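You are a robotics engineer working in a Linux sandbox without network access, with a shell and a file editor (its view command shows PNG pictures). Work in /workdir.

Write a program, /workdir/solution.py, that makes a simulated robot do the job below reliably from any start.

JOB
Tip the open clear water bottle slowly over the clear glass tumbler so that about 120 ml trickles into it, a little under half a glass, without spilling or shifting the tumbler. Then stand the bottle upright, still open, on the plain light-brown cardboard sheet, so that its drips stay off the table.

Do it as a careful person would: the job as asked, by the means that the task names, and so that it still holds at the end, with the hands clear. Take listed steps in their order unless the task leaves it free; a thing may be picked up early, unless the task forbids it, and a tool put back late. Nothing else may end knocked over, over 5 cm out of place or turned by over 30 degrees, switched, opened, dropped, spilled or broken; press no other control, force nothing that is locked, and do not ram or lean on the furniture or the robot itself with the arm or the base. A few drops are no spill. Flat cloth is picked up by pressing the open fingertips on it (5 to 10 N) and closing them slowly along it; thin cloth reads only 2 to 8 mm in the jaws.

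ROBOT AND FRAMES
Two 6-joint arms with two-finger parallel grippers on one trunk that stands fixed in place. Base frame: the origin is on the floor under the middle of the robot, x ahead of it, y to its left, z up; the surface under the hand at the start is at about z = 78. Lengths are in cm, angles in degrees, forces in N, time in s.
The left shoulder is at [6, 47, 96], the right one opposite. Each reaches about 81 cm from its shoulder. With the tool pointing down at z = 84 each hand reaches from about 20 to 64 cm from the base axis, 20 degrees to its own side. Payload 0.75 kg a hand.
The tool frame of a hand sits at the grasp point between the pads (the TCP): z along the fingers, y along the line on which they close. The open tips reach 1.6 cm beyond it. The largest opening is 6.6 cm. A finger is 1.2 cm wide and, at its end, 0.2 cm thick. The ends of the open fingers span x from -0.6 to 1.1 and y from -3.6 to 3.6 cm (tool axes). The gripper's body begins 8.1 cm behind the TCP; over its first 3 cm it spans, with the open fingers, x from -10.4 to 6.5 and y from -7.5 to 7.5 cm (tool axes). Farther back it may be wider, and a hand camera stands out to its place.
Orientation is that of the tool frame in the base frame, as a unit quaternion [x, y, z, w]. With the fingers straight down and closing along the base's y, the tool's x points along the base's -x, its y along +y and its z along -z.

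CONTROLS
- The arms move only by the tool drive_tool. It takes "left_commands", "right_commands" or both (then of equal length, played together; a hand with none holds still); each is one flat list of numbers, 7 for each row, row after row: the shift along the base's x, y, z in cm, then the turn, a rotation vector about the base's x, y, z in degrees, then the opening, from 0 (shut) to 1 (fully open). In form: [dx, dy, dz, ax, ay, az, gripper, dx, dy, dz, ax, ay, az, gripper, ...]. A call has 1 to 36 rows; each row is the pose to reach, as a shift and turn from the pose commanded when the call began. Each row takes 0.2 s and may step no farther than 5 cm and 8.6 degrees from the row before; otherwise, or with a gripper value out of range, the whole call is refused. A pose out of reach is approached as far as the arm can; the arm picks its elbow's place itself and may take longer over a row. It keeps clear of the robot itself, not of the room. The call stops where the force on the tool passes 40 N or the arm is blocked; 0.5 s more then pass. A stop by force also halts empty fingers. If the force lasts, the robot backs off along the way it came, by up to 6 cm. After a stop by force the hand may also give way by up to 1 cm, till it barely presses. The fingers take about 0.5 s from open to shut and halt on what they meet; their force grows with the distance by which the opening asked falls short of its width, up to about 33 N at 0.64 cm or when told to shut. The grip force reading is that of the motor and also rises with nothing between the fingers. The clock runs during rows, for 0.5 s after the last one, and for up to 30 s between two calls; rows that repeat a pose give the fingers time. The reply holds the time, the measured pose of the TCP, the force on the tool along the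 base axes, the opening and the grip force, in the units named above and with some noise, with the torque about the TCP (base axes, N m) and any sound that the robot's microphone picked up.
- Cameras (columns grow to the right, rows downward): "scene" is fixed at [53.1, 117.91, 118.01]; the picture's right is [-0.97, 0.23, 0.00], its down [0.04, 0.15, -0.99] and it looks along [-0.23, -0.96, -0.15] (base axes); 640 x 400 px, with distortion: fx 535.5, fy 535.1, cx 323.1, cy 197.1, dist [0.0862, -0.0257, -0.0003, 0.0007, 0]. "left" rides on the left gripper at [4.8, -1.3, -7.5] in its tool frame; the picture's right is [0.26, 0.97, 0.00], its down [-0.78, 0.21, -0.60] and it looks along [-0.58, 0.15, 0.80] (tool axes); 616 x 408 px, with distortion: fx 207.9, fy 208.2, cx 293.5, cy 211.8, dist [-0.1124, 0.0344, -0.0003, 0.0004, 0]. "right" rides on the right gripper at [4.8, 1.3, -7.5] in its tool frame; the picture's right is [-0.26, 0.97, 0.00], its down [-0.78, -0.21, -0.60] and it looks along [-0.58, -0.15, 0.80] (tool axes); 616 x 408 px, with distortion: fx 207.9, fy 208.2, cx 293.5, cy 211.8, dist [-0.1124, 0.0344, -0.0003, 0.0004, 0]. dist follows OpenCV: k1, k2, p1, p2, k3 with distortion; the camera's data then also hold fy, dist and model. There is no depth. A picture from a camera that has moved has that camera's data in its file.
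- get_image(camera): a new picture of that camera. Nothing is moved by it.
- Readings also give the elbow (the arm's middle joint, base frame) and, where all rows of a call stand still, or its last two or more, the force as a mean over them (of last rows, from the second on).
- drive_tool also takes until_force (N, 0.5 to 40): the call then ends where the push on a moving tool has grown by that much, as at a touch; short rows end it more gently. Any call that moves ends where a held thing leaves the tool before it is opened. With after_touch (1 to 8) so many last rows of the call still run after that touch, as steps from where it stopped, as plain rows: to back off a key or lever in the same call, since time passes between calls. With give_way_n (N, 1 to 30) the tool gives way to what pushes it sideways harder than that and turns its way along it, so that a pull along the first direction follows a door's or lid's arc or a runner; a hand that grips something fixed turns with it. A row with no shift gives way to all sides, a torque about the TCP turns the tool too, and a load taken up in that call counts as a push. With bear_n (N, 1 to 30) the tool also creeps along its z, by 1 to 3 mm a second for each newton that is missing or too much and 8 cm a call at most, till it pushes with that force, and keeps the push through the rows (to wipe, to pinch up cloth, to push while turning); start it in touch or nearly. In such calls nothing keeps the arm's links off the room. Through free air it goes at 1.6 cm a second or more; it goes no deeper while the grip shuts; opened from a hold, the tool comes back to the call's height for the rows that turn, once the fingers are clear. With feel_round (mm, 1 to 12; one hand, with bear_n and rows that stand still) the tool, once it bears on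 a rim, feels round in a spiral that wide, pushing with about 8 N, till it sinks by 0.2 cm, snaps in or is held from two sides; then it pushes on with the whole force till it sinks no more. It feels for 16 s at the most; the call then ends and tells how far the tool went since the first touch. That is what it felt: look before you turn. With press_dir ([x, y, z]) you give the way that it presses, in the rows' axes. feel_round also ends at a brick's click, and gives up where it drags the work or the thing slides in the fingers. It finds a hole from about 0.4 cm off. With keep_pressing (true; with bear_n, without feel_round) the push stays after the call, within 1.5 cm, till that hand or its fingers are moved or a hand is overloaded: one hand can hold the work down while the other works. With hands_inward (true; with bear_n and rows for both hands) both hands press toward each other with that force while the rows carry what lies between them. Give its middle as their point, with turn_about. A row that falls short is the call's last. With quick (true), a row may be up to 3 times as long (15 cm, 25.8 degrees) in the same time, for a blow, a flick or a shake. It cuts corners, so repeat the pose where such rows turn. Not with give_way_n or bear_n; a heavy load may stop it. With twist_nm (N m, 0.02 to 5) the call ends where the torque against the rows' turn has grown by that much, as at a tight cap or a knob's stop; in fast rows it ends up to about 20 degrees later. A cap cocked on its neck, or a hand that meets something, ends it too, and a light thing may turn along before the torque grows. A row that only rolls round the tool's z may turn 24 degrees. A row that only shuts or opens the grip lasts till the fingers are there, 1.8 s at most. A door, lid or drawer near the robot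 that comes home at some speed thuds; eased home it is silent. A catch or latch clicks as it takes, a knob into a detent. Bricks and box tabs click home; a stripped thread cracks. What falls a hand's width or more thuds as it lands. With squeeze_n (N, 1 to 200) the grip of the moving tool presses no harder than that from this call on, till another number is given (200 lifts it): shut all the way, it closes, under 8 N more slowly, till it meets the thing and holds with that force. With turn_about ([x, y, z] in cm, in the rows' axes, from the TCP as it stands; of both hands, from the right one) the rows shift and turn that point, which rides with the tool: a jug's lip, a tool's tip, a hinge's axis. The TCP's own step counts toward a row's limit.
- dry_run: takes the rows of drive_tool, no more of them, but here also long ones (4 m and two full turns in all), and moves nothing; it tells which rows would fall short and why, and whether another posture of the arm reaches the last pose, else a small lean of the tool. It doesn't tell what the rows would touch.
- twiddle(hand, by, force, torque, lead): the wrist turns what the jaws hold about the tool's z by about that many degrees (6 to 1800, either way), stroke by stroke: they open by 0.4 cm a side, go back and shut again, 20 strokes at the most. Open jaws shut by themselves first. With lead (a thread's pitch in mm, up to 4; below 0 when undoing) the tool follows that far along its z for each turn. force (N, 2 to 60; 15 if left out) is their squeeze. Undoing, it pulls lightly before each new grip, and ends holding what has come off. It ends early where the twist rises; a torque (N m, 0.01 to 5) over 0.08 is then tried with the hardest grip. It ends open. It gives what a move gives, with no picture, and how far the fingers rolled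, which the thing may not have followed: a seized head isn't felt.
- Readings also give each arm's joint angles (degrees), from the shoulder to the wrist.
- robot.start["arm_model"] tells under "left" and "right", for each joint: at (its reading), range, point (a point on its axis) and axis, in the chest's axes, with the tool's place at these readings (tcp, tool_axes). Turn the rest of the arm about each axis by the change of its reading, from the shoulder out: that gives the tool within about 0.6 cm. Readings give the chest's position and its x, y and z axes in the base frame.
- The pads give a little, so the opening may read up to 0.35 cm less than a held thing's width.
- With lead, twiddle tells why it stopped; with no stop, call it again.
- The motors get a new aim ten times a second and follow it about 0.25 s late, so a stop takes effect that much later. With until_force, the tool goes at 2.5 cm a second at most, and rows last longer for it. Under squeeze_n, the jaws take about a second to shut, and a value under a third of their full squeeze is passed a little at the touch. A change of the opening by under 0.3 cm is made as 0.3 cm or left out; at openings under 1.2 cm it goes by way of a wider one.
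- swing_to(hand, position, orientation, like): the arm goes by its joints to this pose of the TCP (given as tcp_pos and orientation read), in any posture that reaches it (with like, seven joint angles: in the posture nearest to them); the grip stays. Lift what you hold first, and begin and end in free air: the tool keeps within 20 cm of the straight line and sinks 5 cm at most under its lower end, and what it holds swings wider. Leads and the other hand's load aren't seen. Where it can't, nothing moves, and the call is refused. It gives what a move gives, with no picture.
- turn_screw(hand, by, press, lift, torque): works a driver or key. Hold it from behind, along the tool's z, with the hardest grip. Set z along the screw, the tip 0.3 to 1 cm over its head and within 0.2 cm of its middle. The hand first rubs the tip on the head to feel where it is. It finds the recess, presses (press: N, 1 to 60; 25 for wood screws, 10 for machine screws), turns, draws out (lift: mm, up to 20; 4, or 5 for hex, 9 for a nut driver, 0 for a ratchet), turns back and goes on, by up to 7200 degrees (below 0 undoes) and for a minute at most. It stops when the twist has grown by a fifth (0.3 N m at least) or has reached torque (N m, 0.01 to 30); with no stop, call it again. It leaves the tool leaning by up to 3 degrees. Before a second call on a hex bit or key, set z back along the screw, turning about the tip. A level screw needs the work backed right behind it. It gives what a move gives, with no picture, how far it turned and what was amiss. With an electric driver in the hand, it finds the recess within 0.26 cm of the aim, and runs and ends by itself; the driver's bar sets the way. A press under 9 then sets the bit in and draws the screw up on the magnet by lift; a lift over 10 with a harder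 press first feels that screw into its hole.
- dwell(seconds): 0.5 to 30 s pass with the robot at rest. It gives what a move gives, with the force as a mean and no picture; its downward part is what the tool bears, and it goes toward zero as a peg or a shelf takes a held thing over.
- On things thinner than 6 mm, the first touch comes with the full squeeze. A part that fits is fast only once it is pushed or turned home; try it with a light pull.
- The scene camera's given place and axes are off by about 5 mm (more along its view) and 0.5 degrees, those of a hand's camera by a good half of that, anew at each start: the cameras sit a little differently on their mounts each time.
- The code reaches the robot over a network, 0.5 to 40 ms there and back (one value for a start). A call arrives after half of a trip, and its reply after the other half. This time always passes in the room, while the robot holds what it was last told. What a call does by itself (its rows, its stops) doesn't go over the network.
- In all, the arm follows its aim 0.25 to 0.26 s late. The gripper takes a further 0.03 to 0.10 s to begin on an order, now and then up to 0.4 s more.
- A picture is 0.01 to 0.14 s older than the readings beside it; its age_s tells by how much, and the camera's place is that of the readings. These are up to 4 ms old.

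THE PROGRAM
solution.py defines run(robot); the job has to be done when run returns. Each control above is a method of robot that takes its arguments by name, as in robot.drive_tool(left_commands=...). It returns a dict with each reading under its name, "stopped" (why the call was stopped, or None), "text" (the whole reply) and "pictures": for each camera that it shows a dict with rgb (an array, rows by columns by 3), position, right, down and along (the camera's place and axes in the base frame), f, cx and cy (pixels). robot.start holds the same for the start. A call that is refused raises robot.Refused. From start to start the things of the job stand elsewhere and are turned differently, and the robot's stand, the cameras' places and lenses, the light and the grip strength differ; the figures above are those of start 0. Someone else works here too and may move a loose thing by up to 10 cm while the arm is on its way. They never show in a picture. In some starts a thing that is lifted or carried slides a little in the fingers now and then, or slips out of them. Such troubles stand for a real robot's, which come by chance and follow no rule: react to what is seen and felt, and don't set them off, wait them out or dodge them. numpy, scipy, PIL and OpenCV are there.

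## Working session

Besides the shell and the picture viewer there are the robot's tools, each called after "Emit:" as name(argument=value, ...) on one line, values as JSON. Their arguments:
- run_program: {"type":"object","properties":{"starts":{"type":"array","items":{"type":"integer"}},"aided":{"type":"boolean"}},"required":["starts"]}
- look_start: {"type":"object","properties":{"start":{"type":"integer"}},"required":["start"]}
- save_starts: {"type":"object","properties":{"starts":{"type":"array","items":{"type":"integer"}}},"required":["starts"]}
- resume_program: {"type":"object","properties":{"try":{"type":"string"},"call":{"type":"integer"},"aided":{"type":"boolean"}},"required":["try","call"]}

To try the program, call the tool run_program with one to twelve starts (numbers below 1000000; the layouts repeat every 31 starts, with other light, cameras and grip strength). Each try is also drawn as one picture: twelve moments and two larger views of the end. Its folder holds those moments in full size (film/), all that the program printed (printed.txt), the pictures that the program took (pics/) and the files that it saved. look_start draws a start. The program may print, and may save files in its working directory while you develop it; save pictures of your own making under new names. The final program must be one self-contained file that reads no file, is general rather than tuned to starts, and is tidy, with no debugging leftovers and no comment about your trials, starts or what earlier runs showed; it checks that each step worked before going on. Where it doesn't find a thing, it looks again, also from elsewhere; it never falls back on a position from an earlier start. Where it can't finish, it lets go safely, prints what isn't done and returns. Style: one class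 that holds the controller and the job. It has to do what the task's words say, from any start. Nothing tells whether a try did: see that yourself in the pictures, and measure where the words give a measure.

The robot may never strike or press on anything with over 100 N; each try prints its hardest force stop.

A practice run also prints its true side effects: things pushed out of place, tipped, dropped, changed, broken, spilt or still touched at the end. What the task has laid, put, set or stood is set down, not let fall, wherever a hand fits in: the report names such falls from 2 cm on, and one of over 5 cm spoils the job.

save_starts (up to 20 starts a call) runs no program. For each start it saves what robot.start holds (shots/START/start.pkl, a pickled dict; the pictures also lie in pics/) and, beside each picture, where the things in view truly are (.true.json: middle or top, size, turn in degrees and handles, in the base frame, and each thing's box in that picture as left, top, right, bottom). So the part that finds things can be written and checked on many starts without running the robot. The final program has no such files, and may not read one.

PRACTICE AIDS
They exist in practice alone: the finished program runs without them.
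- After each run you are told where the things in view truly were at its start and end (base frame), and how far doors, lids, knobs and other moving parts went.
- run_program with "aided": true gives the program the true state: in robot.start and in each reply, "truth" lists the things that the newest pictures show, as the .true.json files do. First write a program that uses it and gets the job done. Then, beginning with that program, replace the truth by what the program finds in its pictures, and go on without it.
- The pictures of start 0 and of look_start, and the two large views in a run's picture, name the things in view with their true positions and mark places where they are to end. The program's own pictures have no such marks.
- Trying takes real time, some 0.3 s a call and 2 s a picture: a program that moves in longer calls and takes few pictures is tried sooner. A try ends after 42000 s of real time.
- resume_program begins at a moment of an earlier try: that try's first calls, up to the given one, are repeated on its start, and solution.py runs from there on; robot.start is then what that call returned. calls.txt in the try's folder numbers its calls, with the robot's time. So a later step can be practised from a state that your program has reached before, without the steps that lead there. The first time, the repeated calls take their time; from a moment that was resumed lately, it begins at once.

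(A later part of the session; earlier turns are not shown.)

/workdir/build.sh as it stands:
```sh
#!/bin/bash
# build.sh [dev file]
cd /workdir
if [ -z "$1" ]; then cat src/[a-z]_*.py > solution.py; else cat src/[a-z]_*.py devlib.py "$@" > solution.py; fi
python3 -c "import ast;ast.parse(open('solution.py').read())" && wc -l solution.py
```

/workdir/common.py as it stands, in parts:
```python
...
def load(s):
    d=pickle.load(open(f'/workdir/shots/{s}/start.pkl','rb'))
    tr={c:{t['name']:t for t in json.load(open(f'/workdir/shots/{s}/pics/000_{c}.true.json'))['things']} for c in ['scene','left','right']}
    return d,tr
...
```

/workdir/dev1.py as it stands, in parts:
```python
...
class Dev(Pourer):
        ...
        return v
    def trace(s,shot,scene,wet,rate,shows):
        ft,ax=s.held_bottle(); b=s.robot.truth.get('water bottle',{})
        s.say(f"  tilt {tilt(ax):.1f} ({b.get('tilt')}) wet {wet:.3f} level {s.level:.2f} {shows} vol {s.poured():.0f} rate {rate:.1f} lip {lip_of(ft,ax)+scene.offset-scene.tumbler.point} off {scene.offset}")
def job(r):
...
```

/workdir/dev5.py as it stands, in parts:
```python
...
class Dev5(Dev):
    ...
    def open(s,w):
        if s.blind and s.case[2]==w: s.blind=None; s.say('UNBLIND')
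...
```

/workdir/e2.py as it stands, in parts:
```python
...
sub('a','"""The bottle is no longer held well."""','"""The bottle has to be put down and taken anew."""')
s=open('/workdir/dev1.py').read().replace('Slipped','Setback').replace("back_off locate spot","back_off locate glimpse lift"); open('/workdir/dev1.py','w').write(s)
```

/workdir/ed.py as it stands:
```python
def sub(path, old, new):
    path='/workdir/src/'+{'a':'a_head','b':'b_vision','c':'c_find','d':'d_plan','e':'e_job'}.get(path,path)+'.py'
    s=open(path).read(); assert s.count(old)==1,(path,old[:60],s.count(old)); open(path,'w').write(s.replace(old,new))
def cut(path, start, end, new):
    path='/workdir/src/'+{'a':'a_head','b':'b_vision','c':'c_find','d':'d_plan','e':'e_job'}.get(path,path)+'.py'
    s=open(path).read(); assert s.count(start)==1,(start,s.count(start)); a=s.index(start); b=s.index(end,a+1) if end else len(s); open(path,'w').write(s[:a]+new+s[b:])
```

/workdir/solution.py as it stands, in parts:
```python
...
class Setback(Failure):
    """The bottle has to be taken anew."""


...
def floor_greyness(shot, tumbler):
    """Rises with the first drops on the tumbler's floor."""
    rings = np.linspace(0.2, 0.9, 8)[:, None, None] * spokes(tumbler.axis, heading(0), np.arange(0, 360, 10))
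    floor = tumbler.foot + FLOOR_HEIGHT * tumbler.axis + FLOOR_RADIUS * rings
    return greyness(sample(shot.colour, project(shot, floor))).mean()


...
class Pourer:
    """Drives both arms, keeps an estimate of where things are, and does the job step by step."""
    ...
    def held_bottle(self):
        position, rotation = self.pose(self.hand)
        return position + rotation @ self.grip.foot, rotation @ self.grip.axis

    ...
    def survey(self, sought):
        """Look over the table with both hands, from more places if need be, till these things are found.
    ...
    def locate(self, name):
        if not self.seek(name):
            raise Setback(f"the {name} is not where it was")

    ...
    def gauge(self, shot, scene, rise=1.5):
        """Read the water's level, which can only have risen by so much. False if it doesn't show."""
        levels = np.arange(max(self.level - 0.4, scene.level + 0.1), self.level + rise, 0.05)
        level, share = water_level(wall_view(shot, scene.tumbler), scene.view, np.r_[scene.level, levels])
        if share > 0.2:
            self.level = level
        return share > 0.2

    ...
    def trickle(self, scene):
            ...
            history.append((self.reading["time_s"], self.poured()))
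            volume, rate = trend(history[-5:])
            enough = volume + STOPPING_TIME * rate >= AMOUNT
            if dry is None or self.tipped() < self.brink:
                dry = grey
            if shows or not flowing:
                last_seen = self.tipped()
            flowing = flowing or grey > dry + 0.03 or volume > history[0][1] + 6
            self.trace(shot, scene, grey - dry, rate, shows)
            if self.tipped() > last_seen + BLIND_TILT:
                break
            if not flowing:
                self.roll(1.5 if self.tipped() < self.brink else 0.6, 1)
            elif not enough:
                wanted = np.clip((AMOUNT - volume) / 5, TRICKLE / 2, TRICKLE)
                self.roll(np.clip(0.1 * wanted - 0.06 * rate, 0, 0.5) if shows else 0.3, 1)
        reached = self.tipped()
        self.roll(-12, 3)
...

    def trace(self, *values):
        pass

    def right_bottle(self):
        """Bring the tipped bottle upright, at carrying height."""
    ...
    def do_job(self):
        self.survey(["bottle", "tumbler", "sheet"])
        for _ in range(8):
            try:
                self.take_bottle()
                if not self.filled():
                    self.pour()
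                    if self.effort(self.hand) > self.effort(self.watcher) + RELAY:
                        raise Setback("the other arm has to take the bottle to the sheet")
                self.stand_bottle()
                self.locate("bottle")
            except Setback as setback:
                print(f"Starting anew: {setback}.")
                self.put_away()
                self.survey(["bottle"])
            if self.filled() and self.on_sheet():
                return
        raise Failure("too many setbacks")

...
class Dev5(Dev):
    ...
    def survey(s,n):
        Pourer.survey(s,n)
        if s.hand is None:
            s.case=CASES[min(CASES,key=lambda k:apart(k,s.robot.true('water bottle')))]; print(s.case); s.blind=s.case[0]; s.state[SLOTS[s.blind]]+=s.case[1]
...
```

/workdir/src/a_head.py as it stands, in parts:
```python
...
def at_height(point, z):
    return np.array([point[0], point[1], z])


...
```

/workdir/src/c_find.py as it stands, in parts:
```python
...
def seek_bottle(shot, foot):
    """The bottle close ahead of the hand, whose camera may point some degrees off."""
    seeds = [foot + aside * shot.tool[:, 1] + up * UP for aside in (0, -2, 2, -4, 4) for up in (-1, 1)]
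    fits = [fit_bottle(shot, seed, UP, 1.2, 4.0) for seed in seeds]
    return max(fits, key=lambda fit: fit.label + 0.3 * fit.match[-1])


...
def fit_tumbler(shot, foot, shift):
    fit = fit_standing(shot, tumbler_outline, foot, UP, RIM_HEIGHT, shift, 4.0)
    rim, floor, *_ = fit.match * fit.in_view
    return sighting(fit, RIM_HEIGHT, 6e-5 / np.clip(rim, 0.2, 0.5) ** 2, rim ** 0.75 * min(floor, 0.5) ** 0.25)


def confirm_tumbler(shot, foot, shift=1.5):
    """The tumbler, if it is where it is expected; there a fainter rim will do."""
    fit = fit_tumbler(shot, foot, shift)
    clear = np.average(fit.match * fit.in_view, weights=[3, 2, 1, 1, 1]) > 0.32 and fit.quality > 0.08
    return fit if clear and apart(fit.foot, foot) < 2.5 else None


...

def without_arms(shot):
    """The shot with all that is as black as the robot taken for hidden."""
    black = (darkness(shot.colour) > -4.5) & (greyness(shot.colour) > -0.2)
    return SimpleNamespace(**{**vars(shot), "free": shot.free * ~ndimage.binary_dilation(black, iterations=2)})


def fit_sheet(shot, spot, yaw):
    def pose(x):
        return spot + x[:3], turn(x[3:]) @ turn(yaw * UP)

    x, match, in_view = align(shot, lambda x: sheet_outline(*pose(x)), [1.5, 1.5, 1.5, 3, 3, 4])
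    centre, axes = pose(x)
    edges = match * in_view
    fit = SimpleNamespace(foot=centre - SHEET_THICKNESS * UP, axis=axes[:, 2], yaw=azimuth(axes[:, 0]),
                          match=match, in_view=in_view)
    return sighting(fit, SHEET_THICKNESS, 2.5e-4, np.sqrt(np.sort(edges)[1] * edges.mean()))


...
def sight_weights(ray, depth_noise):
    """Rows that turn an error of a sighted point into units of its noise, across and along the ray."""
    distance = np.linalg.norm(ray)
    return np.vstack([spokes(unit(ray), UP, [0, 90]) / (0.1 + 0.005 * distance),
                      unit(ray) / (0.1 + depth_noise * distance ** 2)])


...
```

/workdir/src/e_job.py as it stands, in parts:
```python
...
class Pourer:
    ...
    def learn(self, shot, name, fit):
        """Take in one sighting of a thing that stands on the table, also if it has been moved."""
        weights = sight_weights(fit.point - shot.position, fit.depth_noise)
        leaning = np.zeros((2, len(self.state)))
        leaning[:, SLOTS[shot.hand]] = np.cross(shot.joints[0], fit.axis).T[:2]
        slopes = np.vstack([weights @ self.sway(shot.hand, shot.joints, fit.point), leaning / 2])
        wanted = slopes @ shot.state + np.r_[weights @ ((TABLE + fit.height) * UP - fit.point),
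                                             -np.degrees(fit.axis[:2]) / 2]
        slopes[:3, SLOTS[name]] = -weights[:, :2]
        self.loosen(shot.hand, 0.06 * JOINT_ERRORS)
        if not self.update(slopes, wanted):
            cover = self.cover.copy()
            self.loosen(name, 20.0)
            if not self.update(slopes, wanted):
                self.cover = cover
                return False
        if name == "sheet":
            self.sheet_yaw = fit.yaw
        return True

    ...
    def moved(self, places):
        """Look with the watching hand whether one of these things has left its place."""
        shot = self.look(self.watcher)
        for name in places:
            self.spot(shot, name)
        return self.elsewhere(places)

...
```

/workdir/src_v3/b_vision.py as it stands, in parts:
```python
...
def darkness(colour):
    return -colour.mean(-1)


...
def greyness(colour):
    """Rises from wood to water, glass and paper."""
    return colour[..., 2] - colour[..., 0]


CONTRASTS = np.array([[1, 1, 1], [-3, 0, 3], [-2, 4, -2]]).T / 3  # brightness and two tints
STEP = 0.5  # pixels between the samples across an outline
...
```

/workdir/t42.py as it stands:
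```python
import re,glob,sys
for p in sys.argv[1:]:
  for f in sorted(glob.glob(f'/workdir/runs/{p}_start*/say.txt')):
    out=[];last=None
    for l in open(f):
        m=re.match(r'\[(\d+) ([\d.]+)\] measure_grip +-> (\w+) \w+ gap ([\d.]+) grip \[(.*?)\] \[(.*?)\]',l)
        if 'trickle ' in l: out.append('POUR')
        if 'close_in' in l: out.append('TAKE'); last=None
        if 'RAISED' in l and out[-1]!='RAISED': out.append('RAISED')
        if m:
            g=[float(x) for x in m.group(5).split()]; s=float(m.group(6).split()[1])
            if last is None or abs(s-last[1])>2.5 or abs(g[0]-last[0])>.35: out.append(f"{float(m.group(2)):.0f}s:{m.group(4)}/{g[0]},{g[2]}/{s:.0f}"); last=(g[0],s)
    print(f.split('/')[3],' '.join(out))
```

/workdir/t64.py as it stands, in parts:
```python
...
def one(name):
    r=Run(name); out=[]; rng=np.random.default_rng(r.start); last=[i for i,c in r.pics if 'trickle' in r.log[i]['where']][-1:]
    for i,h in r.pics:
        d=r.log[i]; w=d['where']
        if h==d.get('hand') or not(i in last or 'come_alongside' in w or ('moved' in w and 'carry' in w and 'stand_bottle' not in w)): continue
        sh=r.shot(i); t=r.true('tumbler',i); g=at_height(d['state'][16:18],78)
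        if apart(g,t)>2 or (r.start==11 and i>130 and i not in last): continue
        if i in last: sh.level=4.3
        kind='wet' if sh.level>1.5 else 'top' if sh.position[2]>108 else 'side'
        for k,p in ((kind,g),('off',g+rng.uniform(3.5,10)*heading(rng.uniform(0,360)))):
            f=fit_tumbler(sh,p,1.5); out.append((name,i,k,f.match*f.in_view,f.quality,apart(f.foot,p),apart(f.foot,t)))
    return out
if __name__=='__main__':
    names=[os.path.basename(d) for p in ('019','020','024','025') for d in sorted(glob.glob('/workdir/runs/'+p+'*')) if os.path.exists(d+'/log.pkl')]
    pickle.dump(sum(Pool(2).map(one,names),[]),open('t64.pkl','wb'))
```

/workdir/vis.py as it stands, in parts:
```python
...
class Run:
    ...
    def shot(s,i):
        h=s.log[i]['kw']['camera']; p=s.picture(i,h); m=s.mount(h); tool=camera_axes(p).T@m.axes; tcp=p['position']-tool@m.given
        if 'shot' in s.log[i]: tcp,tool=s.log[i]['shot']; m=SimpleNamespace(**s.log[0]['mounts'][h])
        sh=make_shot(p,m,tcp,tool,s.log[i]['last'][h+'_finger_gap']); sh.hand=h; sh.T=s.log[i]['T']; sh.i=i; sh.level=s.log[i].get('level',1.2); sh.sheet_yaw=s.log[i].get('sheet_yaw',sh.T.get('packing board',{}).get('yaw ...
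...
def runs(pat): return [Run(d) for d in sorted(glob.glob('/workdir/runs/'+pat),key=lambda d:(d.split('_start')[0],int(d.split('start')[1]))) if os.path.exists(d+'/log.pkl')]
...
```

View /workdir/view/a.png

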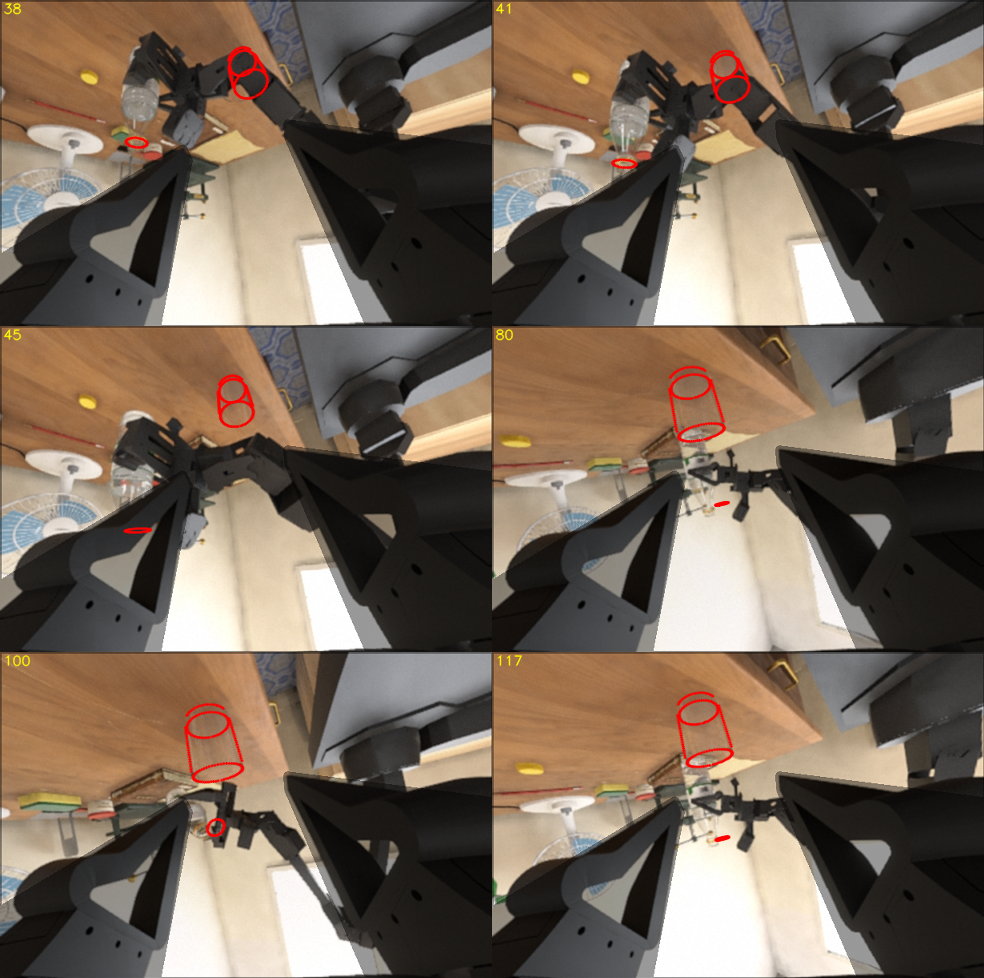

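```bash
cd /workdir; cat > /tmp/e.py <<'E'
import sys; sys.path.insert(0,'/workdir')
from ed import *
cut('c','def without_arms(','def fit_sheet','')
sub('b','''CONTRASTS =''','''def without_arms(shot):
    """The shot with all that is as broad and black as the robot taken for hidden."""
    black = np.uint8((darkness(shot.colour) > -4.5) & (greyness(shot.colour) > -0.2))
    black = cv2.dilate(cv2.erode(black, np.ones((5, 5))), np.ones((9, 9)))
    return SimpleNamespace(**{**vars(shot), "free": shot.free * (black == 0)})


CONTRASTS =''')
sub('c','''    fit = fit_tumbler(shot, foot, shift)
    clear''','''    fit = fit_tumbler(without_arms(shot), foot, shift)
    clear''')
E
python3 /tmp/e.py; sed -i "s/f=fit_tumbler(sh,p,1.5)/f=fit_tumbler(without_arms(sh),p,1.5)/; s/'024','025')/'024','025','026')/; s/if apart(g,t)>2 or/if apart(g,t)>1.5 or/" t64.py; cat > t68.py <<'E'
from vis import *
R=pickle.load(open('t64.pkl','rb'))
for k in('top','side','wet','off'):
    X=[x for x in R if x[2]==k and (k!='off' or (x[5]<2.5 and x[6]>2)) and (k!='wet' or x[4]>0)]; M=np.array([x[3] for x in X]); q=np.array([x[4] for x in X]); s=M@[1.5,1,.5,.5,.5]/4
    print(k,len(X),'median',np.median(M,0),'q',np.quantile(q,[0,.05,.2,.5,.95,1]),'s',np.quantile(s,[0,.05,.2,.5,.95,1]),[float(np.mean(s>t).round(2)) for t in(.28,.32,.36)])
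    print('   ',[(x[0][1:].replace('start',''),x[1],float(round(x[6],1)),float(round(v,2)),float(round(x[4],2))) for x,v in zip(X,s) if (x[6]>1.6 and v>.28) or (k in('side','wet') and v<.35)])
E
export OMP_NUM_THREADS=1; python3 t64.py; python3 t68.py; python3 t49.py 024 025 026
```

```text
top 236 median [0.5  0.52 0.54 0.53 0.61] q [0.   0.19 0.43 0.49 0.56 0.58] s [0.03 0.23 0.47 0.52 0.59 0.61] [0.94, 0.93, 0.92]
    [('19_9', 125, 3.5, 0.34, 0.16), ('24_47', 56, 2.1, 0.31, 0.04), ('26_62', 45, 2.4, 0.44, 0.44), ('26_62', 221, 1.8, 0.47, 0.46)]
side 113 median [0.32 0.47 0.5  0.52 0.65] q [0.2  0.21 0.26 0.35 0.41 0.43] s [0.35 0.38 0.4  0.43 0.48 0.49] [1.0, 1.0, 0.99]
    [('19_9', 152, 1.6, 0.43, 0.25), ('20_0', 57, 1.7, 0.4, 0.31), ('26_62', 236, 1.9, 0.38, 0.25)]
wet 64 median [0.14 0.54 0.72 0.7  0.74] q [0.02 0.06 0.13 0.2  0.38 0.39] s [0.09 0.12 0.42 0.46 0.54 0.54] [0.86, 0.86, 0.81]
    [('20_11', 126, 0.4, 0.33, 0.26), ('26_62', 368, 0.9, 0.12, 0.06), ('26_62', 372, 0.9, 0.12, 0.04), ('26_62', 376, 1.0, 0.12, 0.06), ('26_62', 380, 1.0, 0.12, 0.05), ('26_62', 384, 0.9, 0.12, 0.06), ('26_62', 388, 1.0, 0.13, 0.07), ('26_62', 392, 1.0, 0.13, 0.06), ('26_62', 396, 1.0, 0.13, 0.08), ('26_62', 401, 0.8, 0.09, 0.02), ('26_81', 241, 1.2, 0.34, 0.13), ('26_81', 244, 0.5, 0.35, 0.13)]
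off 290 median [0.05 0.1  0.08 0.14 0.12] q [0.   0.   0.   0.06 0.18 0.46] s [0.   0.   0.   0.11 0.23 0.44] [0.03, 0.01, 0.0]
    [('19_10', 62, 10.4, 0.3, 0.1), ('19_8', 194, 8.0, 0.34, 0.26), ('20_15', 167, 7.0, 0.29, 0.13), ('20_25', 166, 8.9, 0.3, 0.19), ('24_28', 245, 7.4, 0.31, 0.21), ('24_30', 201, 5.7, 0.3, 0.18), ('24_47', 213, 4.0, 0.32, 0.17), ('24_56', 176, 8.4, 0.3, 0.19), ('25_73', 197, 7.5, 0.44, 0.46)]
survey 190 miss 89 [1.87 4.35 5.75] []
glimpse 24 miss 2 [0.48 0.73 0.88] []
carry 91 miss 1 [0.35 0.99 1.02] []
locate 66 miss 13 [0.39 0.71 1.04] []
end 22 miss 0 [0.41 0.76 1.02] []
```

```bash
cd /workdir; python3 - <<'E'
from vis import *
o=[]
for r in runs('024*')+runs('026*'):
    ids=[i for i,c in r.pics if 'close_in' in r.log[i]['where']][:2]
    o+=[round(float(seek_bottle(r.shot(i),at_height(r.log[i]['state'][14:16],78)).quality),2) for i in ids]
print(o)
E
cat > /tmp/e.py <<'E'
import sys; sys.path.insert(0,'/workdir')
from ed import *
sub('e','''        """Take in one sighting of a thing that stands on the table, also if it has been moved."""
        weights = sight_weights(fit.point - shot.position, fit.depth_noise)
''','''        """Take in one sighting of a thing that stands on the table, also if it has been moved.
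        A faint sighting counts for little."""
        trust = min(fit.quality / 0.3, 1.0) ** 2
        weights = trust * sight_weights(fit.point - shot.position, fit.depth_noise)
''')
sub('e','''leaning / 2])''','''leaning * trust / 2])''')
sub('e','''-np.degrees(fit.axis[:2]) / 2]''','''-np.degrees(fit.axis[:2]) * trust / 2]''')
E
python3 /tmp/e.py; python3 t42.py 026 2>/dev/null | cut -c1-260
```

```text
[0.42, 0.51, 0.56, 0.57, 0.53, 0.55, 0.56, 0.63, 0.63, 0.64, 0.57, 0.57, 0.4, 0.36, 0.56, 0.65, 0.57, 0.62, 0.57, 0.59, 0.57, 0.61, 0.58, 0.59, 0.52, 0.58, 0.39, 0.46, 0.53, 0.53, 0.57, 0.63, 0.56, 0.65]
026_start62 TAKE 30s:5.66/-0.2,0.3/0 53s:5.5/0.3,-0.0/-3 59s:5.41/0.9,-0.2/-5 117s:5.34/1.4,-0.4/-8 RAISED 137s:5.28/2.3,-0.2/-13 TAKE 201s:5.63/-0.0,0.2/0 220s:5.6/0.2,0.1/-4 POUR 294s:5.57/0.4,0.2/-7 306s:5.6/1.6,0.5/-12 323s:5.57/2.2,0.8/-18
```

```bash
cd /workdir; cat > /tmp/e.py <<'E'
import sys; sys.path.insert(0,'/workdir')
from ed import *
sub('e','''            self.trace(shot, scene, grey - dry, rate, shows)
''','')
sub('e','''    def trace(self, *values):
        pass

''','')
sub('a','''    """The bottle has to be taken anew."""
''','''    """The bottle has to be taken anew, after a search for it and for the thing that is missing."""

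    def __init__(self, reason, missing="bottle"):
        super().__init__(reason)
        self.missing = missing
''')
sub('e','''raise Setback(f"the {name} is not where it was")''','''raise Setback(f"the {name} is not where it was", name)''')
sub('e','''self.survey(["bottle"])''','''self.survey(["bottle", setback.missing])''')
s=open('/workdir/dev1.py').read()
s=s.replace('''    def trace(s,shot,scene,wet,rate,shows):
        ft,ax=s.held_bottle(); b=s.robot.truth.get('water bottle',{})
''','''    def gauge(s,shot,scene,*a):
        shows=Pourer.gauge(s,shot,scene,*a); s.trace(shot,scene,floor_greyness(shot,scene.tumbler),0,shows); return shows
    def trace(s,shot,scene,wet,rate,shows):
        ft,ax=s.held_bottle(); b=s.robot.truth.get('water bottle',{})
''')
open('/workdir/dev1.py','w').write(s)
E
python3 /tmp/e.py; ./build.sh; awk 'length>120{print FILENAME":"NR": "length}' solution.py; python3 -m pyflakes solution.py 2>&1 | head; python3 - <<'E'
import re,ast
s=open('/workdir/solution.py').read(); t=ast.parse(s); names=set()
for n in ast.walk(t):
    if isinstance(n,(ast.FunctionDef,ast.ClassDef)): names.add(n.name)
    if isinstance(n,ast.Name) and isinstance(n.ctx,ast.Store): names.add(n.id)
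    if isinstance(n,ast.Attribute) and isinstance(n.ctx,ast.Store): names.add(n.attr)
    if isinstance(n,ast.arg): names.add(n.arg)
print([n for n in names if len(re.findall(r'\b'+n+r'\b',s))<2])
for f in ast.walk(t):
    if isinstance(f,ast.FunctionDef):
        used={n.id for n in ast.walk(f) if isinstance(n,ast.Name) and isinstance(n.ctx,ast.Load)}
        un=[n.id for n in ast.walk(f) if isinstance(n,ast.Name) and isinstance(n.ctx,ast.Store) and n.id not in used and n.id!='_']+[a.arg for a in f.args.args if a.arg not in used and a.arg!='self']
        if un: print(f.name,un)
E
./build.sh dev1.py
```

```text
1586 solution.py
python3.13: No module named pyflakes
[]
rim_candidates ['total', 'total']
1672 solution.py
```

Emit:
run_program(starts=[93,94,95,98,101,102,103,104,105,109,110,116], aided=true)

```text
start 93: the program ran to its end; ended at 181 s after 253 calls; force stops 0; side effects: none; picture: runs/027_start93/film.png
truly, at the start (base frame, cm): water bottle middle [46.4, 10.1, 88.6], turned -161.0 degrees; tumbler middle [34.4, 26.2, 82.6], turned 167.0 degrees; packing board middle [36.0, -23.8, 78.1], turned -129.0 degrees; kitchen scale tare button middle [54.4, -22.5, 79.9], slid to -0.0 (shut 0.0, open 0.2)
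truly, at the end (base frame, cm): water bottle middle [34.9, -20.2, 88.9], turned 105.0 degrees; tumbler middle [34.4, 26.2, 82.6], turned 167.0 degrees; packing board middle [36.0, -23.8, 78.1], turned -129.0 degrees; kitchen scale tare button middle [54.4, -22.5, 79.9], slid to -0.0 (shut 0.0, open 0.2)
truly, parts that move: kitchen scale tare button slides from 0 (shut) to 2 (open) mm: -0 at the start, -0 to -0 on the way, -0 at the end; middle table drawer slides from 0 (shut) to 330 (open) mm: 0 at the start, 0 to 0 on the way, 0 at the end; poetry book cover turns from 0 (shut) to 180 (open) degrees: -0 at the start, -0 to -0 on the way, -0 at the end; left table drawer slides from 0 (shut) to 330 (open) mm: 0 at the start, 0 to 0 on the way, 0 at the end; spray bottle trigger turns from 0 (shut) to 20 (open) degrees: -0 at the start, -0 to -0 on the way, -0 at the end; right table drawer slides from 0 (shut) to 330 (open) mm: 0 at the start, 0 to 0 on the way, 0 at the end; history book cover turns from 0 (shut) to 180 (open) degrees: -0 at the start, -0 to -0 on the way, -0 at the end
trickle True 120 ml; Poured about 120 ml; the bottle stands on the sheet.
left t 181.3 calls 254 stops 0

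start 94: the program ran to its end; ended at 178 s after 187 calls; force stops 3, the hardest at 40 N; side effects: water tipped; water broken; spilled 250 ml or g; water/cap was pushed out of place; water was dropped, not set down; something was spilt; picture: runs/027_start94/film.png
truly, at the start (base frame, cm): water bottle middle [50.2, -1.0, 88.6], turned -68.0 degrees; tumbler middle [51.6, 15.2, 82.6], turned 117.0 degrees; packing board middle [42.9, -23.6, 78.1], turned -68.0 degrees
truly, at the end (base frame, cm): water bottle middle [61.4, -8.5, 80.8], turned 63.0 degrees; tumbler middle [51.6, 15.2, 82.6], turned 117.0 degrees; packing board middle [42.9, -23.6, 78.1], turned -68.0 degrees; poetry book cover middle [68.0, 31.6, 81.1], turned to -0.0 degrees (shut 0.0, open 180.0); book middle [68.0, 31.2, 79.5], turned -90.0 degrees
truly, parts that move: middle table drawer slides from 0 (shut) to 330 (open) mm: 0 at the start, 0 to 0 on the way, 0 at the end; poetry book cover turns from 0 (shut) to 180 (open) degrees: -0 at the start, -0 to -0 on the way, -0 at the end; left table drawer slides from 0 (shut) to 330 (open) mm: 0 at the start, 0 to 0 on the way, 0 at the end; kitchen scale tare button slides from 0 (shut) to 2 (open) mm: -0 at the start, -0 to -0 on the way, -0 at the end; spray bottle trigger turns from 0 (shut) to 20 (open) degrees: -0 at the start, -0 to -0 on the way, -0 at the end; desk fan vanes turns from 0 (shut) to 180 (open) degrees: -0 at the start, -0 to -0 on the way, -0 at the end; desk fan speed dial turns from 0 (shut) to 120 (open) degrees: 0 at the start, 0 to 0 on the way, 0 at the end
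Starting anew: the bottle has slid in the fingers.
Not done: the bottle was not found. About 0 ml are in the tumbler, and the bottle is not known to stand on the sheet.
left t 178.0 calls 188 stops 4

start 95: the program ran to its end; ended at 175 s after 231 calls; force stops 0; side effects: none; picture: runs/027_start95/film.png
truly, at the start (base frame, cm): water bottle middle [52.8, 8.9, 88.6], turned -109.0 degrees; tumbler middle [41.2, 11.5, 82.6], turned 71.0 degrees; packing board middle [37.1, -28.0, 78.1], turned -130.0 degrees; dust cloth middle [65.7, 62.3, 78.1], its own corners [[50.0, 76.9, 78.1], [50.9, 48.7, 78.3], [79.6, 48.6, 78.1], [78.8, 76.9, 78.1]], 100% lying open
truly, at the end (base frame, cm): water bottle middle [38.1, -25.5, 88.9], turned -131.0 degrees; tumbler middle [41.2, 11.5, 82.6], turned 71.0 degrees; packing board middle [37.1, -28.0, 78.1], turned -130.0 degrees; kitchen scale tare button middle [54.4, -27.5, 79.9], slid to -0.0 (shut 0.0, open 0.2); index card middle [55.5, -40.0, 78.0], turned -85.0 degrees
truly, parts that move: spray bottle trigger turns from 0 (shut) to 20 (open) degrees: -0 at the start, -0 to -0 on the way, -0 at the end; middle table drawer slides from 0 (shut) to 330 (open) mm: 0 at the start, 0 to 0 on the way, 0 at the end; poetry book cover turns from 0 (shut) to 180 (open) degrees: -0 at the start, -0 to -0 on the way, -0 at the end; desk fan speed dial turns from 0 (shut) to 120 (open) degrees: 0 at the start, 0 to 0 on the way, 0 at the end; left table drawer slides from 0 (shut) to 330 (open) mm: 0 at the start, 0 to 0 on the way, 0 at the end; kitchen scale tare button slides from 0 (shut) to 2 (open) mm: -0 at the start, -0 to -0 on the way, -0 at the end; right table drawer slides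 from 0 (shut) to 330 (open) mm: 0 at the start, 0 to 0 on the way, 0 at the end; history book cover turns from 0 (shut) to 180 (open) degrees: -0 at the start, -0 to -0 on the way, -0 at the end
trickle True 118 ml; Poured about 118 ml; the bottle stands on the sheet.
right t 175.2 calls 232 stops 0

start 98: the program ran to its end; ended at 203 s after 285 calls; force stops 0; side effects: none; picture: runs/027_start98/film.png
truly, at the start (base frame, cm): water bottle middle [56.5, -1.4, 88.6], turned 82.0 degrees; tumbler middle [42.6, 28.2, 82.6], turned -67.0 degrees; packing board middle [34.4, -14.3, 78.1], turned -167.0 degrees; poetry book cover middle [63.0, 36.6, 81.1], turned to -0.0 degrees (shut 0.0, open 180.0); book middle [63.0, 36.2, 79.5], turned -90.0 degrees; kitchen scale tare button middle [54.4, -27.5, 79.9], slid to -0.0 (shut 0.0, open 0.2)
truly, at the end (base frame, cm): water bottle middle [33.8, -14.2, 88.9], turned 67.0 degrees; tumbler middle [42.6, 28.2, 82.6], turned -67.0 degrees; packing board middle [34.4, -14.3, 78.1], turned -167.0 degrees
truly, parts that move: poetry book cover turns from 0 (shut) to 180 (open) degrees: -0 at the start, -0 to -0 on the way, -0 at the end; kitchen scale tare button slides from 0 (shut) to 2 (open) mm: -0 at the start, -0 to -0 on the way, -0 at the end; spray bottle trigger turns from 0 (shut) to 20 (open) degrees: -0 at the start, -0 to -0 on the way, -0 at the end; middle table drawer slides from 0 (shut) to 330 (open) mm: 0 at the start, 0 to 0 on the way, 0 at the end; left table drawer slides from 0 (shut) to 330 (open) mm: 0 at the start, 0 to 0 on the way, 0 at the end; desk fan speed dial turns from 0 (shut) to 120 (open) degrees: 0 at the start, 0 to 0 on the way, 0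 at the end; desk fan vanes turns from 0 (shut) to 180 (open) degrees: -0 at the start, -0 to -0 on the way, -0 at the end
trickle True 120 ml; Poured about 120 ml; the bottle stands on the sheet.
left t 203.2 calls 286 stops 0

start 101: the program ran to its end; ended at 203 s after 274 calls; force stops 0; side effects: none; picture: runs/027_start101/film.png
truly, at the start (base frame, cm): water bottle middle [49.5, 8.5, 88.6], turned 35.0 degrees; tumbler middle [58.3, 22.5, 82.6], turned -58.0 degrees; packing board middle [35.2, -14.6, 78.1], turned 146.0 degrees; kitchen scale tare button middle [54.4, -22.5, 79.9], slid to -0.0 (shut 0.0, open 0.2); poetry book cover middle [63.0, 41.6, 81.1], turned to -0.0 degrees (shut 0.0, open 180.0); book middle [63.0, 41.2, 79.5], turned -90.0 degrees; lid middle [63.0, 5.0, 78.6], turned -90.0 degrees
truly, at the end (base frame, cm): water bottle middle [35.3, -14.7, 88.9], turned 10.0 degrees; tumbler middle [58.3, 22.5, 82.6], turned -58.0 degrees; packing board middle [35.2, -14.6, 78.1], turned 146.0 degrees; kitchen scale tare button middle [54.4, -22.5, 79.9], slid to -0.0 (shut 0.0, open 0.2)
truly, parts that move: kitchen scale tare button slides from 0 (shut) to 2 (open) mm: -0 at the start, -0 to -0 on the way, -0 at the end; poetry book cover turns from 0 (shut) to 180 (open) degrees: -0 at the start, -0 to -0 on the way, -0 at the end; middle table drawer slides from 0 (shut) to 330 (open) mm: 0 at the start, 0 to 0 on the way, 0 at the end; left table drawer slides from 0 (shut) to 330 (open) mm: 0 at the start, 0 to 0 on the way, 0 at the end; spray bottle trigger turns from 0 (shut) to 20 (open) degrees: -0 at the start, -0 to -0 on the way, -0 at the end; desk fan vanes turns from 0 (shut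) to 180 (open) degrees: -0 at the start, -0 to -0 on the way, -0 at the end; desk fan speed dial turns from 0 (shut) to 120 (open) degrees: 0 at the start, 0 to 0 on the way, 0 at the end; press platen slides from 0 (shut) to 60 (open) mm: 0 at the start, 0 to 0 on the way, 0 at the end
trickle True 114 ml; Poured about 114 ml; the bottle stands on the sheet.
left t 202.8 calls 275 stops 0

start 102: the program ran to its end; ended at 202 s after 279 calls; force stops 0; side effects: none; picture: runs/027_start102/film.png
truly, at the start (base frame, cm): water bottle middle [51.5, -9.1, 88.6], turned 93.0 degrees; tumbler middle [59.5, 14.4, 82.6], turned -101.0 degrees; packing board middle [32.7, -18.5, 78.1], turned 99.0 degrees; kitchen scale middle [63.0, -27.0, 78.9], turned -90.0 degrees; index card middle [55.5, -45.0, 78.0], turned -85.0 degrees; lid middle [63.0, -5.0, 78.6], turned -90.0 degrees; middle table drawer middle [44.8, -12.5, 65.7], slid to 0.0 (shut 0.0, open 33.0)
truly, at the end (base frame, cm): water bottle middle [32.0, -16.4, 88.9], turned 73.0 degrees; tumbler middle [59.5, 14.4, 82.6], turned -101.0 degrees; packing board middle [32.7, -18.5, 78.1], turned 99.0 degrees; kitchen scale tare button middle [54.4, -32.5, 79.9], slid to -0.0 (shut 0.0, open 0.2)
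truly, parts that move: middle table drawer slides from 0 (shut) to 330 (open) mm: 0 at the start, 0 to 0 on the way, 0 at the end; poetry book cover turns from 0 (shut) to 180 (open) degrees: -0 at the start, -0 to -0 on the way, -0 at the end; spray bottle trigger turns from 0 (shut) to 20 (open) degrees: -0 at the start, -0 to -0 on the way, -0 at the end; kitchen scale tare button slides from 0 (shut) to 2 (open) mm: -0 at the start, -0 to -0 on the way, -0 at the end; press handle turns from 0 (shut) to 1800 (open) degrees: 0 at the start, 0 to 0 on the way, 0 at the end; press platen slides from 0 (shut) to 60 (open) mm: 0 at the start, 0 to 0 on the way, 0 at the end; desk fan vanes turns from 0 (shut) to 180 (open) degrees: -0 at the start, -0 to -0 on the way, -0 at the end; desk fan speed dial turns from 0 (shut) to 120 (open) degrees: 0 at the start, 0 to 0 on the way, 0 at the end
trickle True 124 ml; Poured about 124 ml; the bottle stands on the sheet.
left t 202.4 calls 280 stops 0

start 103: the program ran to its end; ended at 160 s after 215 calls; force stops 0; side effects: none; picture: runs/027_start103/film.png
truly, at the start (base frame, cm): water bottle middle [52.1, -11.3, 88.6], turned 139.0 degrees; tumbler middle [48.6, 8.6, 82.6], turned 97.0 degrees; packing board middle [38.0, -31.0, 78.1], turned -84.0 degrees
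truly, at the end (base frame, cm): water bottle middle [39.1, -27.9, 88.9], turned 150.0 degrees; tumbler middle [48.6, 8.6, 82.6], turned 97.0 degrees; packing board middle [38.0, -31.0, 78.1], turned -84.0 degrees; kitchen scale tare button middle [59.4, -32.5, 79.9], slid to -0.0 (shut 0.0, open 0.2); index card middle [60.5, -45.0, 78.0], turned -85.0 degrees
truly, parts that move: kitchen scale tare button slides from 0 (shut) to 2 (open) mm: -0 at the start, -0 to -0 on the way, -0 at the end; middle table drawer slides from 0 (shut) to 330 (open) mm: 0 at the start, 0 to 0 on the way, 0 at the end; spray bottle trigger turns from 0 (shut) to 20 (open) degrees: -0 at the start, -0 to -0 on the way, -0 at the end; poetry book cover turns from 0 (shut) to 180 (open) degrees: -0 at the start, -0 to -0 on the way, -0 at the end; desk fan speed dial turns from 0 (shut) to 120 (open) degrees: 0 at the start, 0 to 0 on the way, 0 at the end; left table drawer slides from 0 (shut) to 330 (open) mm: 0 at the start, 0 to 0 on the way, 0 at the end; right table drawer slides from 0 (shut) to 330 (open) mm: 0 at the start, 0 to 0 on the way, 0 at the end
trickle True 122 ml; Poured about 122 ml; the bottle stands on the sheet.
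right t 160.1 calls 216 stops 0

start 104: the program ran to its end; ended at 177 s after 221 calls; force stops 0; side effects: none; picture: runs/027_start104/film.png
truly, at the start (base frame, cm): water bottle middle [25.2, 4.7, 88.6], turned 20.0 degrees; tumbler middle [25.8, 19.9, 82.6], turned -82.0 degrees; packing board middle [30.9, -15.7, 78.1], turned -98.0 degrees; kitchen scale tare button middle [49.4, -27.5, 79.9], slid to -0.0 (shut 0.0, open 0.2); lid middle [58.0, 0.0, 78.6], turned -90.0 degrees; middle table drawer middle [39.8, -7.5, 65.7], slid to 0.0 (shut 0.0, open 33.0); kitchen scale middle [58.0, -22.0, 78.9], turned -90.0 degrees
truly, at the end (base frame, cm): water bottle middle [30.9, -12.7, 88.9], turned 6.0 degrees; tumbler middle [25.8, 19.9, 82.6], turned -82.0 degrees; packing board middle [30.9, -15.7, 78.1], turned -98.0 degrees; kitchen scale tare button middle [49.4, -27.5, 79.9], slid to -0.0 (shut 0.0, open 0.2); kitchen scale middle [58.0, -22.0, 78.9], turned -90.0 degrees; index card middle [50.5, -40.0, 78.0], turned -85.0 degrees
truly, parts that move: kitchen scale tare button slides from 0 (shut) to 2 (open) mm: -0 at the start, -0 to -0 on the way, -0 at the end; middle table drawer slides from 0 (shut) to 330 (open) mm: 0 at the start, 0 to 0 on the way, 0 at the end; spray bottle trigger turns from 0 (shut) to 20 (open) degrees: -0 at the start, -0 to -0 on the way, -0 at the end; poetry book cover turns from 0 (shut) to 180 (open) degrees: -0 at the start, -0 to -0 on the way, -0 at the end
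trickle True 116 ml; Poured about 116 ml; the bottle stands on the sheet.
right t 177.2 calls 222 stops 0

start 105: the program ran to its end; ended at 192 s after 255 calls; force stops 0; side effects: none; picture: runs/027_start105/film.png
truly, at the start (base frame, cm): water bottle middle [38.7, 6.7, 88.6], turned 86.0 degrees; tumbler middle [61.5, 9.0, 82.6], turned -18.0 degrees; packing board middle [42.6, -16.6, 78.1], turned -69.0 degrees
truly, at the end (base frame, cm): water bottle middle [41.4, -14.2, 88.9], turned 99.0 degrees; tumbler middle [61.5, 9.0, 82.6], turned -18.0 degrees; packing board middle [42.6, -16.6, 78.1], turned -69.0 degrees
truly, parts that move: kitchen scale tare button slides from 0 (shut) to 2 (open) mm: -0 at the start, -0 to -0 on the way, -0 at the end; poetry book cover turns from 0 (shut) to 180 (open) degrees: -0 at the start, -0 to -0 on the way, -0 at the end; spray bottle trigger turns from 0 (shut) to 20 (open) degrees: -0 at the start, -0 to -0 on the way, -0 at the end; left table drawer slides from 0 (shut) to 330 (open) mm: 0 at the start, 0 to 0 on the way, 0 at the end; middle table drawer slides from 0 (shut) to 330 (open) mm: 0 at the start, 0 to 0 on the way, 0 at the end; desk fan speed dial turns from 0 (shut) to 120 (open) degrees: 0 at the start, 0 to 0 on the way, 0 at the end; desk fan vanes turns from 0 (shut) to 180 (open) degrees: -0 at the start, -0 to -0 on the way, -0 at the end
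trickle True 118 ml; Poured about 118 ml; the bottle stands on the sheet.
left t 192.3 calls 256 stops 0

start 109: the program ran to its end; ended at 212 s after 281 calls; force stops 0; side effects: none; picture: runs/027_start109/film.png
truly, at the start (base frame, cm): water bottle middle [55.4, 5.7, 88.6], turned 5.0 degrees; tumbler middle [53.8, 17.7, 82.6], turned -78.0 degrees; packing board middle [39.1, -25.3, 78.1], turned 107.0 degrees; kitchen scale tare button middle [54.4, -27.5, 79.9], slid to -0.0 (shut 0.0, open 0.2)
truly, at the end (base frame, cm): water bottle middle [37.5, -21.6, 88.9], turned -63.0 degrees; tumbler middle [53.8, 17.7, 82.6], turned -78.0 degrees; packing board middle [39.1, -25.3, 78.1], turned 107.0 degrees; kitchen scale tare button middle [54.4, -27.5, 79.9], slid to -0.0 (shut 0.0, open 0.2); kitchen scale middle [63.0, -22.0, 78.9], turned -90.0 degrees
truly, parts that move: kitchen scale tare button slides from 0 (shut) to 2 (open) mm: -0 at the start, -0 to -0 on the way, -0 at the end; poetry book cover turns from 0 (shut) to 180 (open) degrees: -0 at the start, -0 to -0 on the way, -0 at the end; middle table drawer slides from 0 (shut) to 330 (open) mm: 0 at the start, 0 to 0 on the way, 0 at the end; spray bottle trigger turns from 0 (shut) to 20 (open) degrees: -0 at the start, -0 to -0 on the way, -0 at the end; desk fan vanes turns from 0 (shut) to 180 (open) degrees: -0 at the start, -0 to -0 on the way, -0 at the end; desk fan speed dial turns from 0 (shut) to 120 (open) degrees: 0 at the start, 0 to 0 on the way, 0 at the end
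trickle True 120 ml; Poured about 120 ml; the bottle stands on the sheet.
left t 211.9 calls 282 stops 0

start 110: the program ran to its end; ended at 190 s after 264 calls; force stops 0; side effects: none; picture: runs/027_start110/film.png
truly, at the start (base frame, cm): water bottle middle [27.8, 1.7, 88.6], turned 157.0 degrees; tumbler middle [48.5, 15.0, 82.6], turned 18.0 degrees; packing board middle [32.4, -23.7, 78.1], turned -178.0 degrees; kitchen scale tare button middle [49.4, -27.5, 79.9], slid to -0.0 (shut 0.0, open 0.2); lid middle [58.0, 0.0, 78.6], turned -90.0 degrees; kitchen scale middle [58.0, -22.0, 78.9], turned -90.0 degrees; middle table drawer middle [39.8, -7.5, 65.7], slid to 0.0 (shut 0.0, open 33.0)
truly, at the end (base frame, cm): water bottle middle [30.6, -21.9, 88.9], turned 178.0 degrees; tumbler middle [48.5, 15.0, 82.6], turned 18.0 degrees; packing board middle [32.4, -23.7, 78.1], turned -177.0 degrees; kitchen scale tare button middle [49.4, -27.5, 79.9], slid to -0.0 (shut 0.0, open 0.2); index card middle [50.5, -40.0, 78.0], turned -85.0 degrees
truly, parts that move: kitchen scale tare button slides from 0 (shut) to 2 (open) mm: -0 at the start, -0 to -0 on the way, -0 at the end; middle table drawer slides from 0 (shut) to 330 (open) mm: 0 at the start, 0 to 0 on the way, 0 at the end; poetry book cover turns from 0 (shut) to 180 (open) degrees: -0 at the start, -0 to -0 on the way, -0 at the end; left table drawer slides from 0 (shut) to 330 (open) mm: 0 at the start, 0 to 0 on the way, 0 at the end; spray bottle trigger turns from 0 (shut) to 20 (open) degrees: -0 at the start, -0 to -0 on the way, -0 at the end; desk fan speed dial turns from 0 (shut) to 120 (open) degrees: 0 at the start, 0 to 0 on the way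, 0 at the end; desk fan vanes turns from 0 (shut) to 180 (open) degrees: -0 at the start, -0 to -0 on the way, -0 at the end
trickle True 118 ml; Poured about 118 ml; the bottle stands on the sheet.
left t 189.5 calls 265 stops 0

start 116: the program ran to its end; ended at 213 s after 297 calls; force stops 0; side effects: none; picture: runs/027_start116/film.png
truly, at the start (base frame, cm): water bottle middle [61.0, -4.0, 88.6], turned 164.0 degrees; tumbler middle [41.2, 22.0, 82.6], turned 23.0 degrees; packing board middle [41.5, -13.0, 78.1], turned -105.0 degrees
truly, at the end (base frame, cm): water bottle middle [41.3, -12.9, 88.9], turned 135.0 degrees; tumbler middle [41.2, 22.0, 82.6], turned 23.0 degrees; packing board middle [41.5, -13.0, 78.1], turned -105.0 degrees; kitchen scale tare button middle [59.4, -27.5, 79.9], slid to -0.0 (shut 0.0, open 0.2)
truly, parts that move: kitchen scale tare button slides from 0 (shut) to 2 (open) mm: -0 at the start, -0 to -0 on the way, -0 at the end; spray bottle trigger turns from 0 (shut) to 20 (open) degrees: -0 at the start, -0 to -0 on the way, -0 at the end; middle table drawer slides from 0 (shut) to 330 (open) mm: 0 at the start, 0 to 0 on the way, 0 at the end; poetry book cover turns from 0 (shut) to 180 (open) degrees: -0 at the start, -0 to -0 on the way, -0 at the end; desk fan speed dial turns from 0 (shut) to 120 (open) degrees: 0 at the start, 0 to 0 on the way, 0 at the end; left table drawer slides from 0 (shut) to 330 (open) mm: 0 at the start, 0 to 0 on the way, 0 at the end
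trickle True 116 ml; Poured about 116 ml; the bottle stands on the sheet.
left t 213.1 calls 298 stops 0
```

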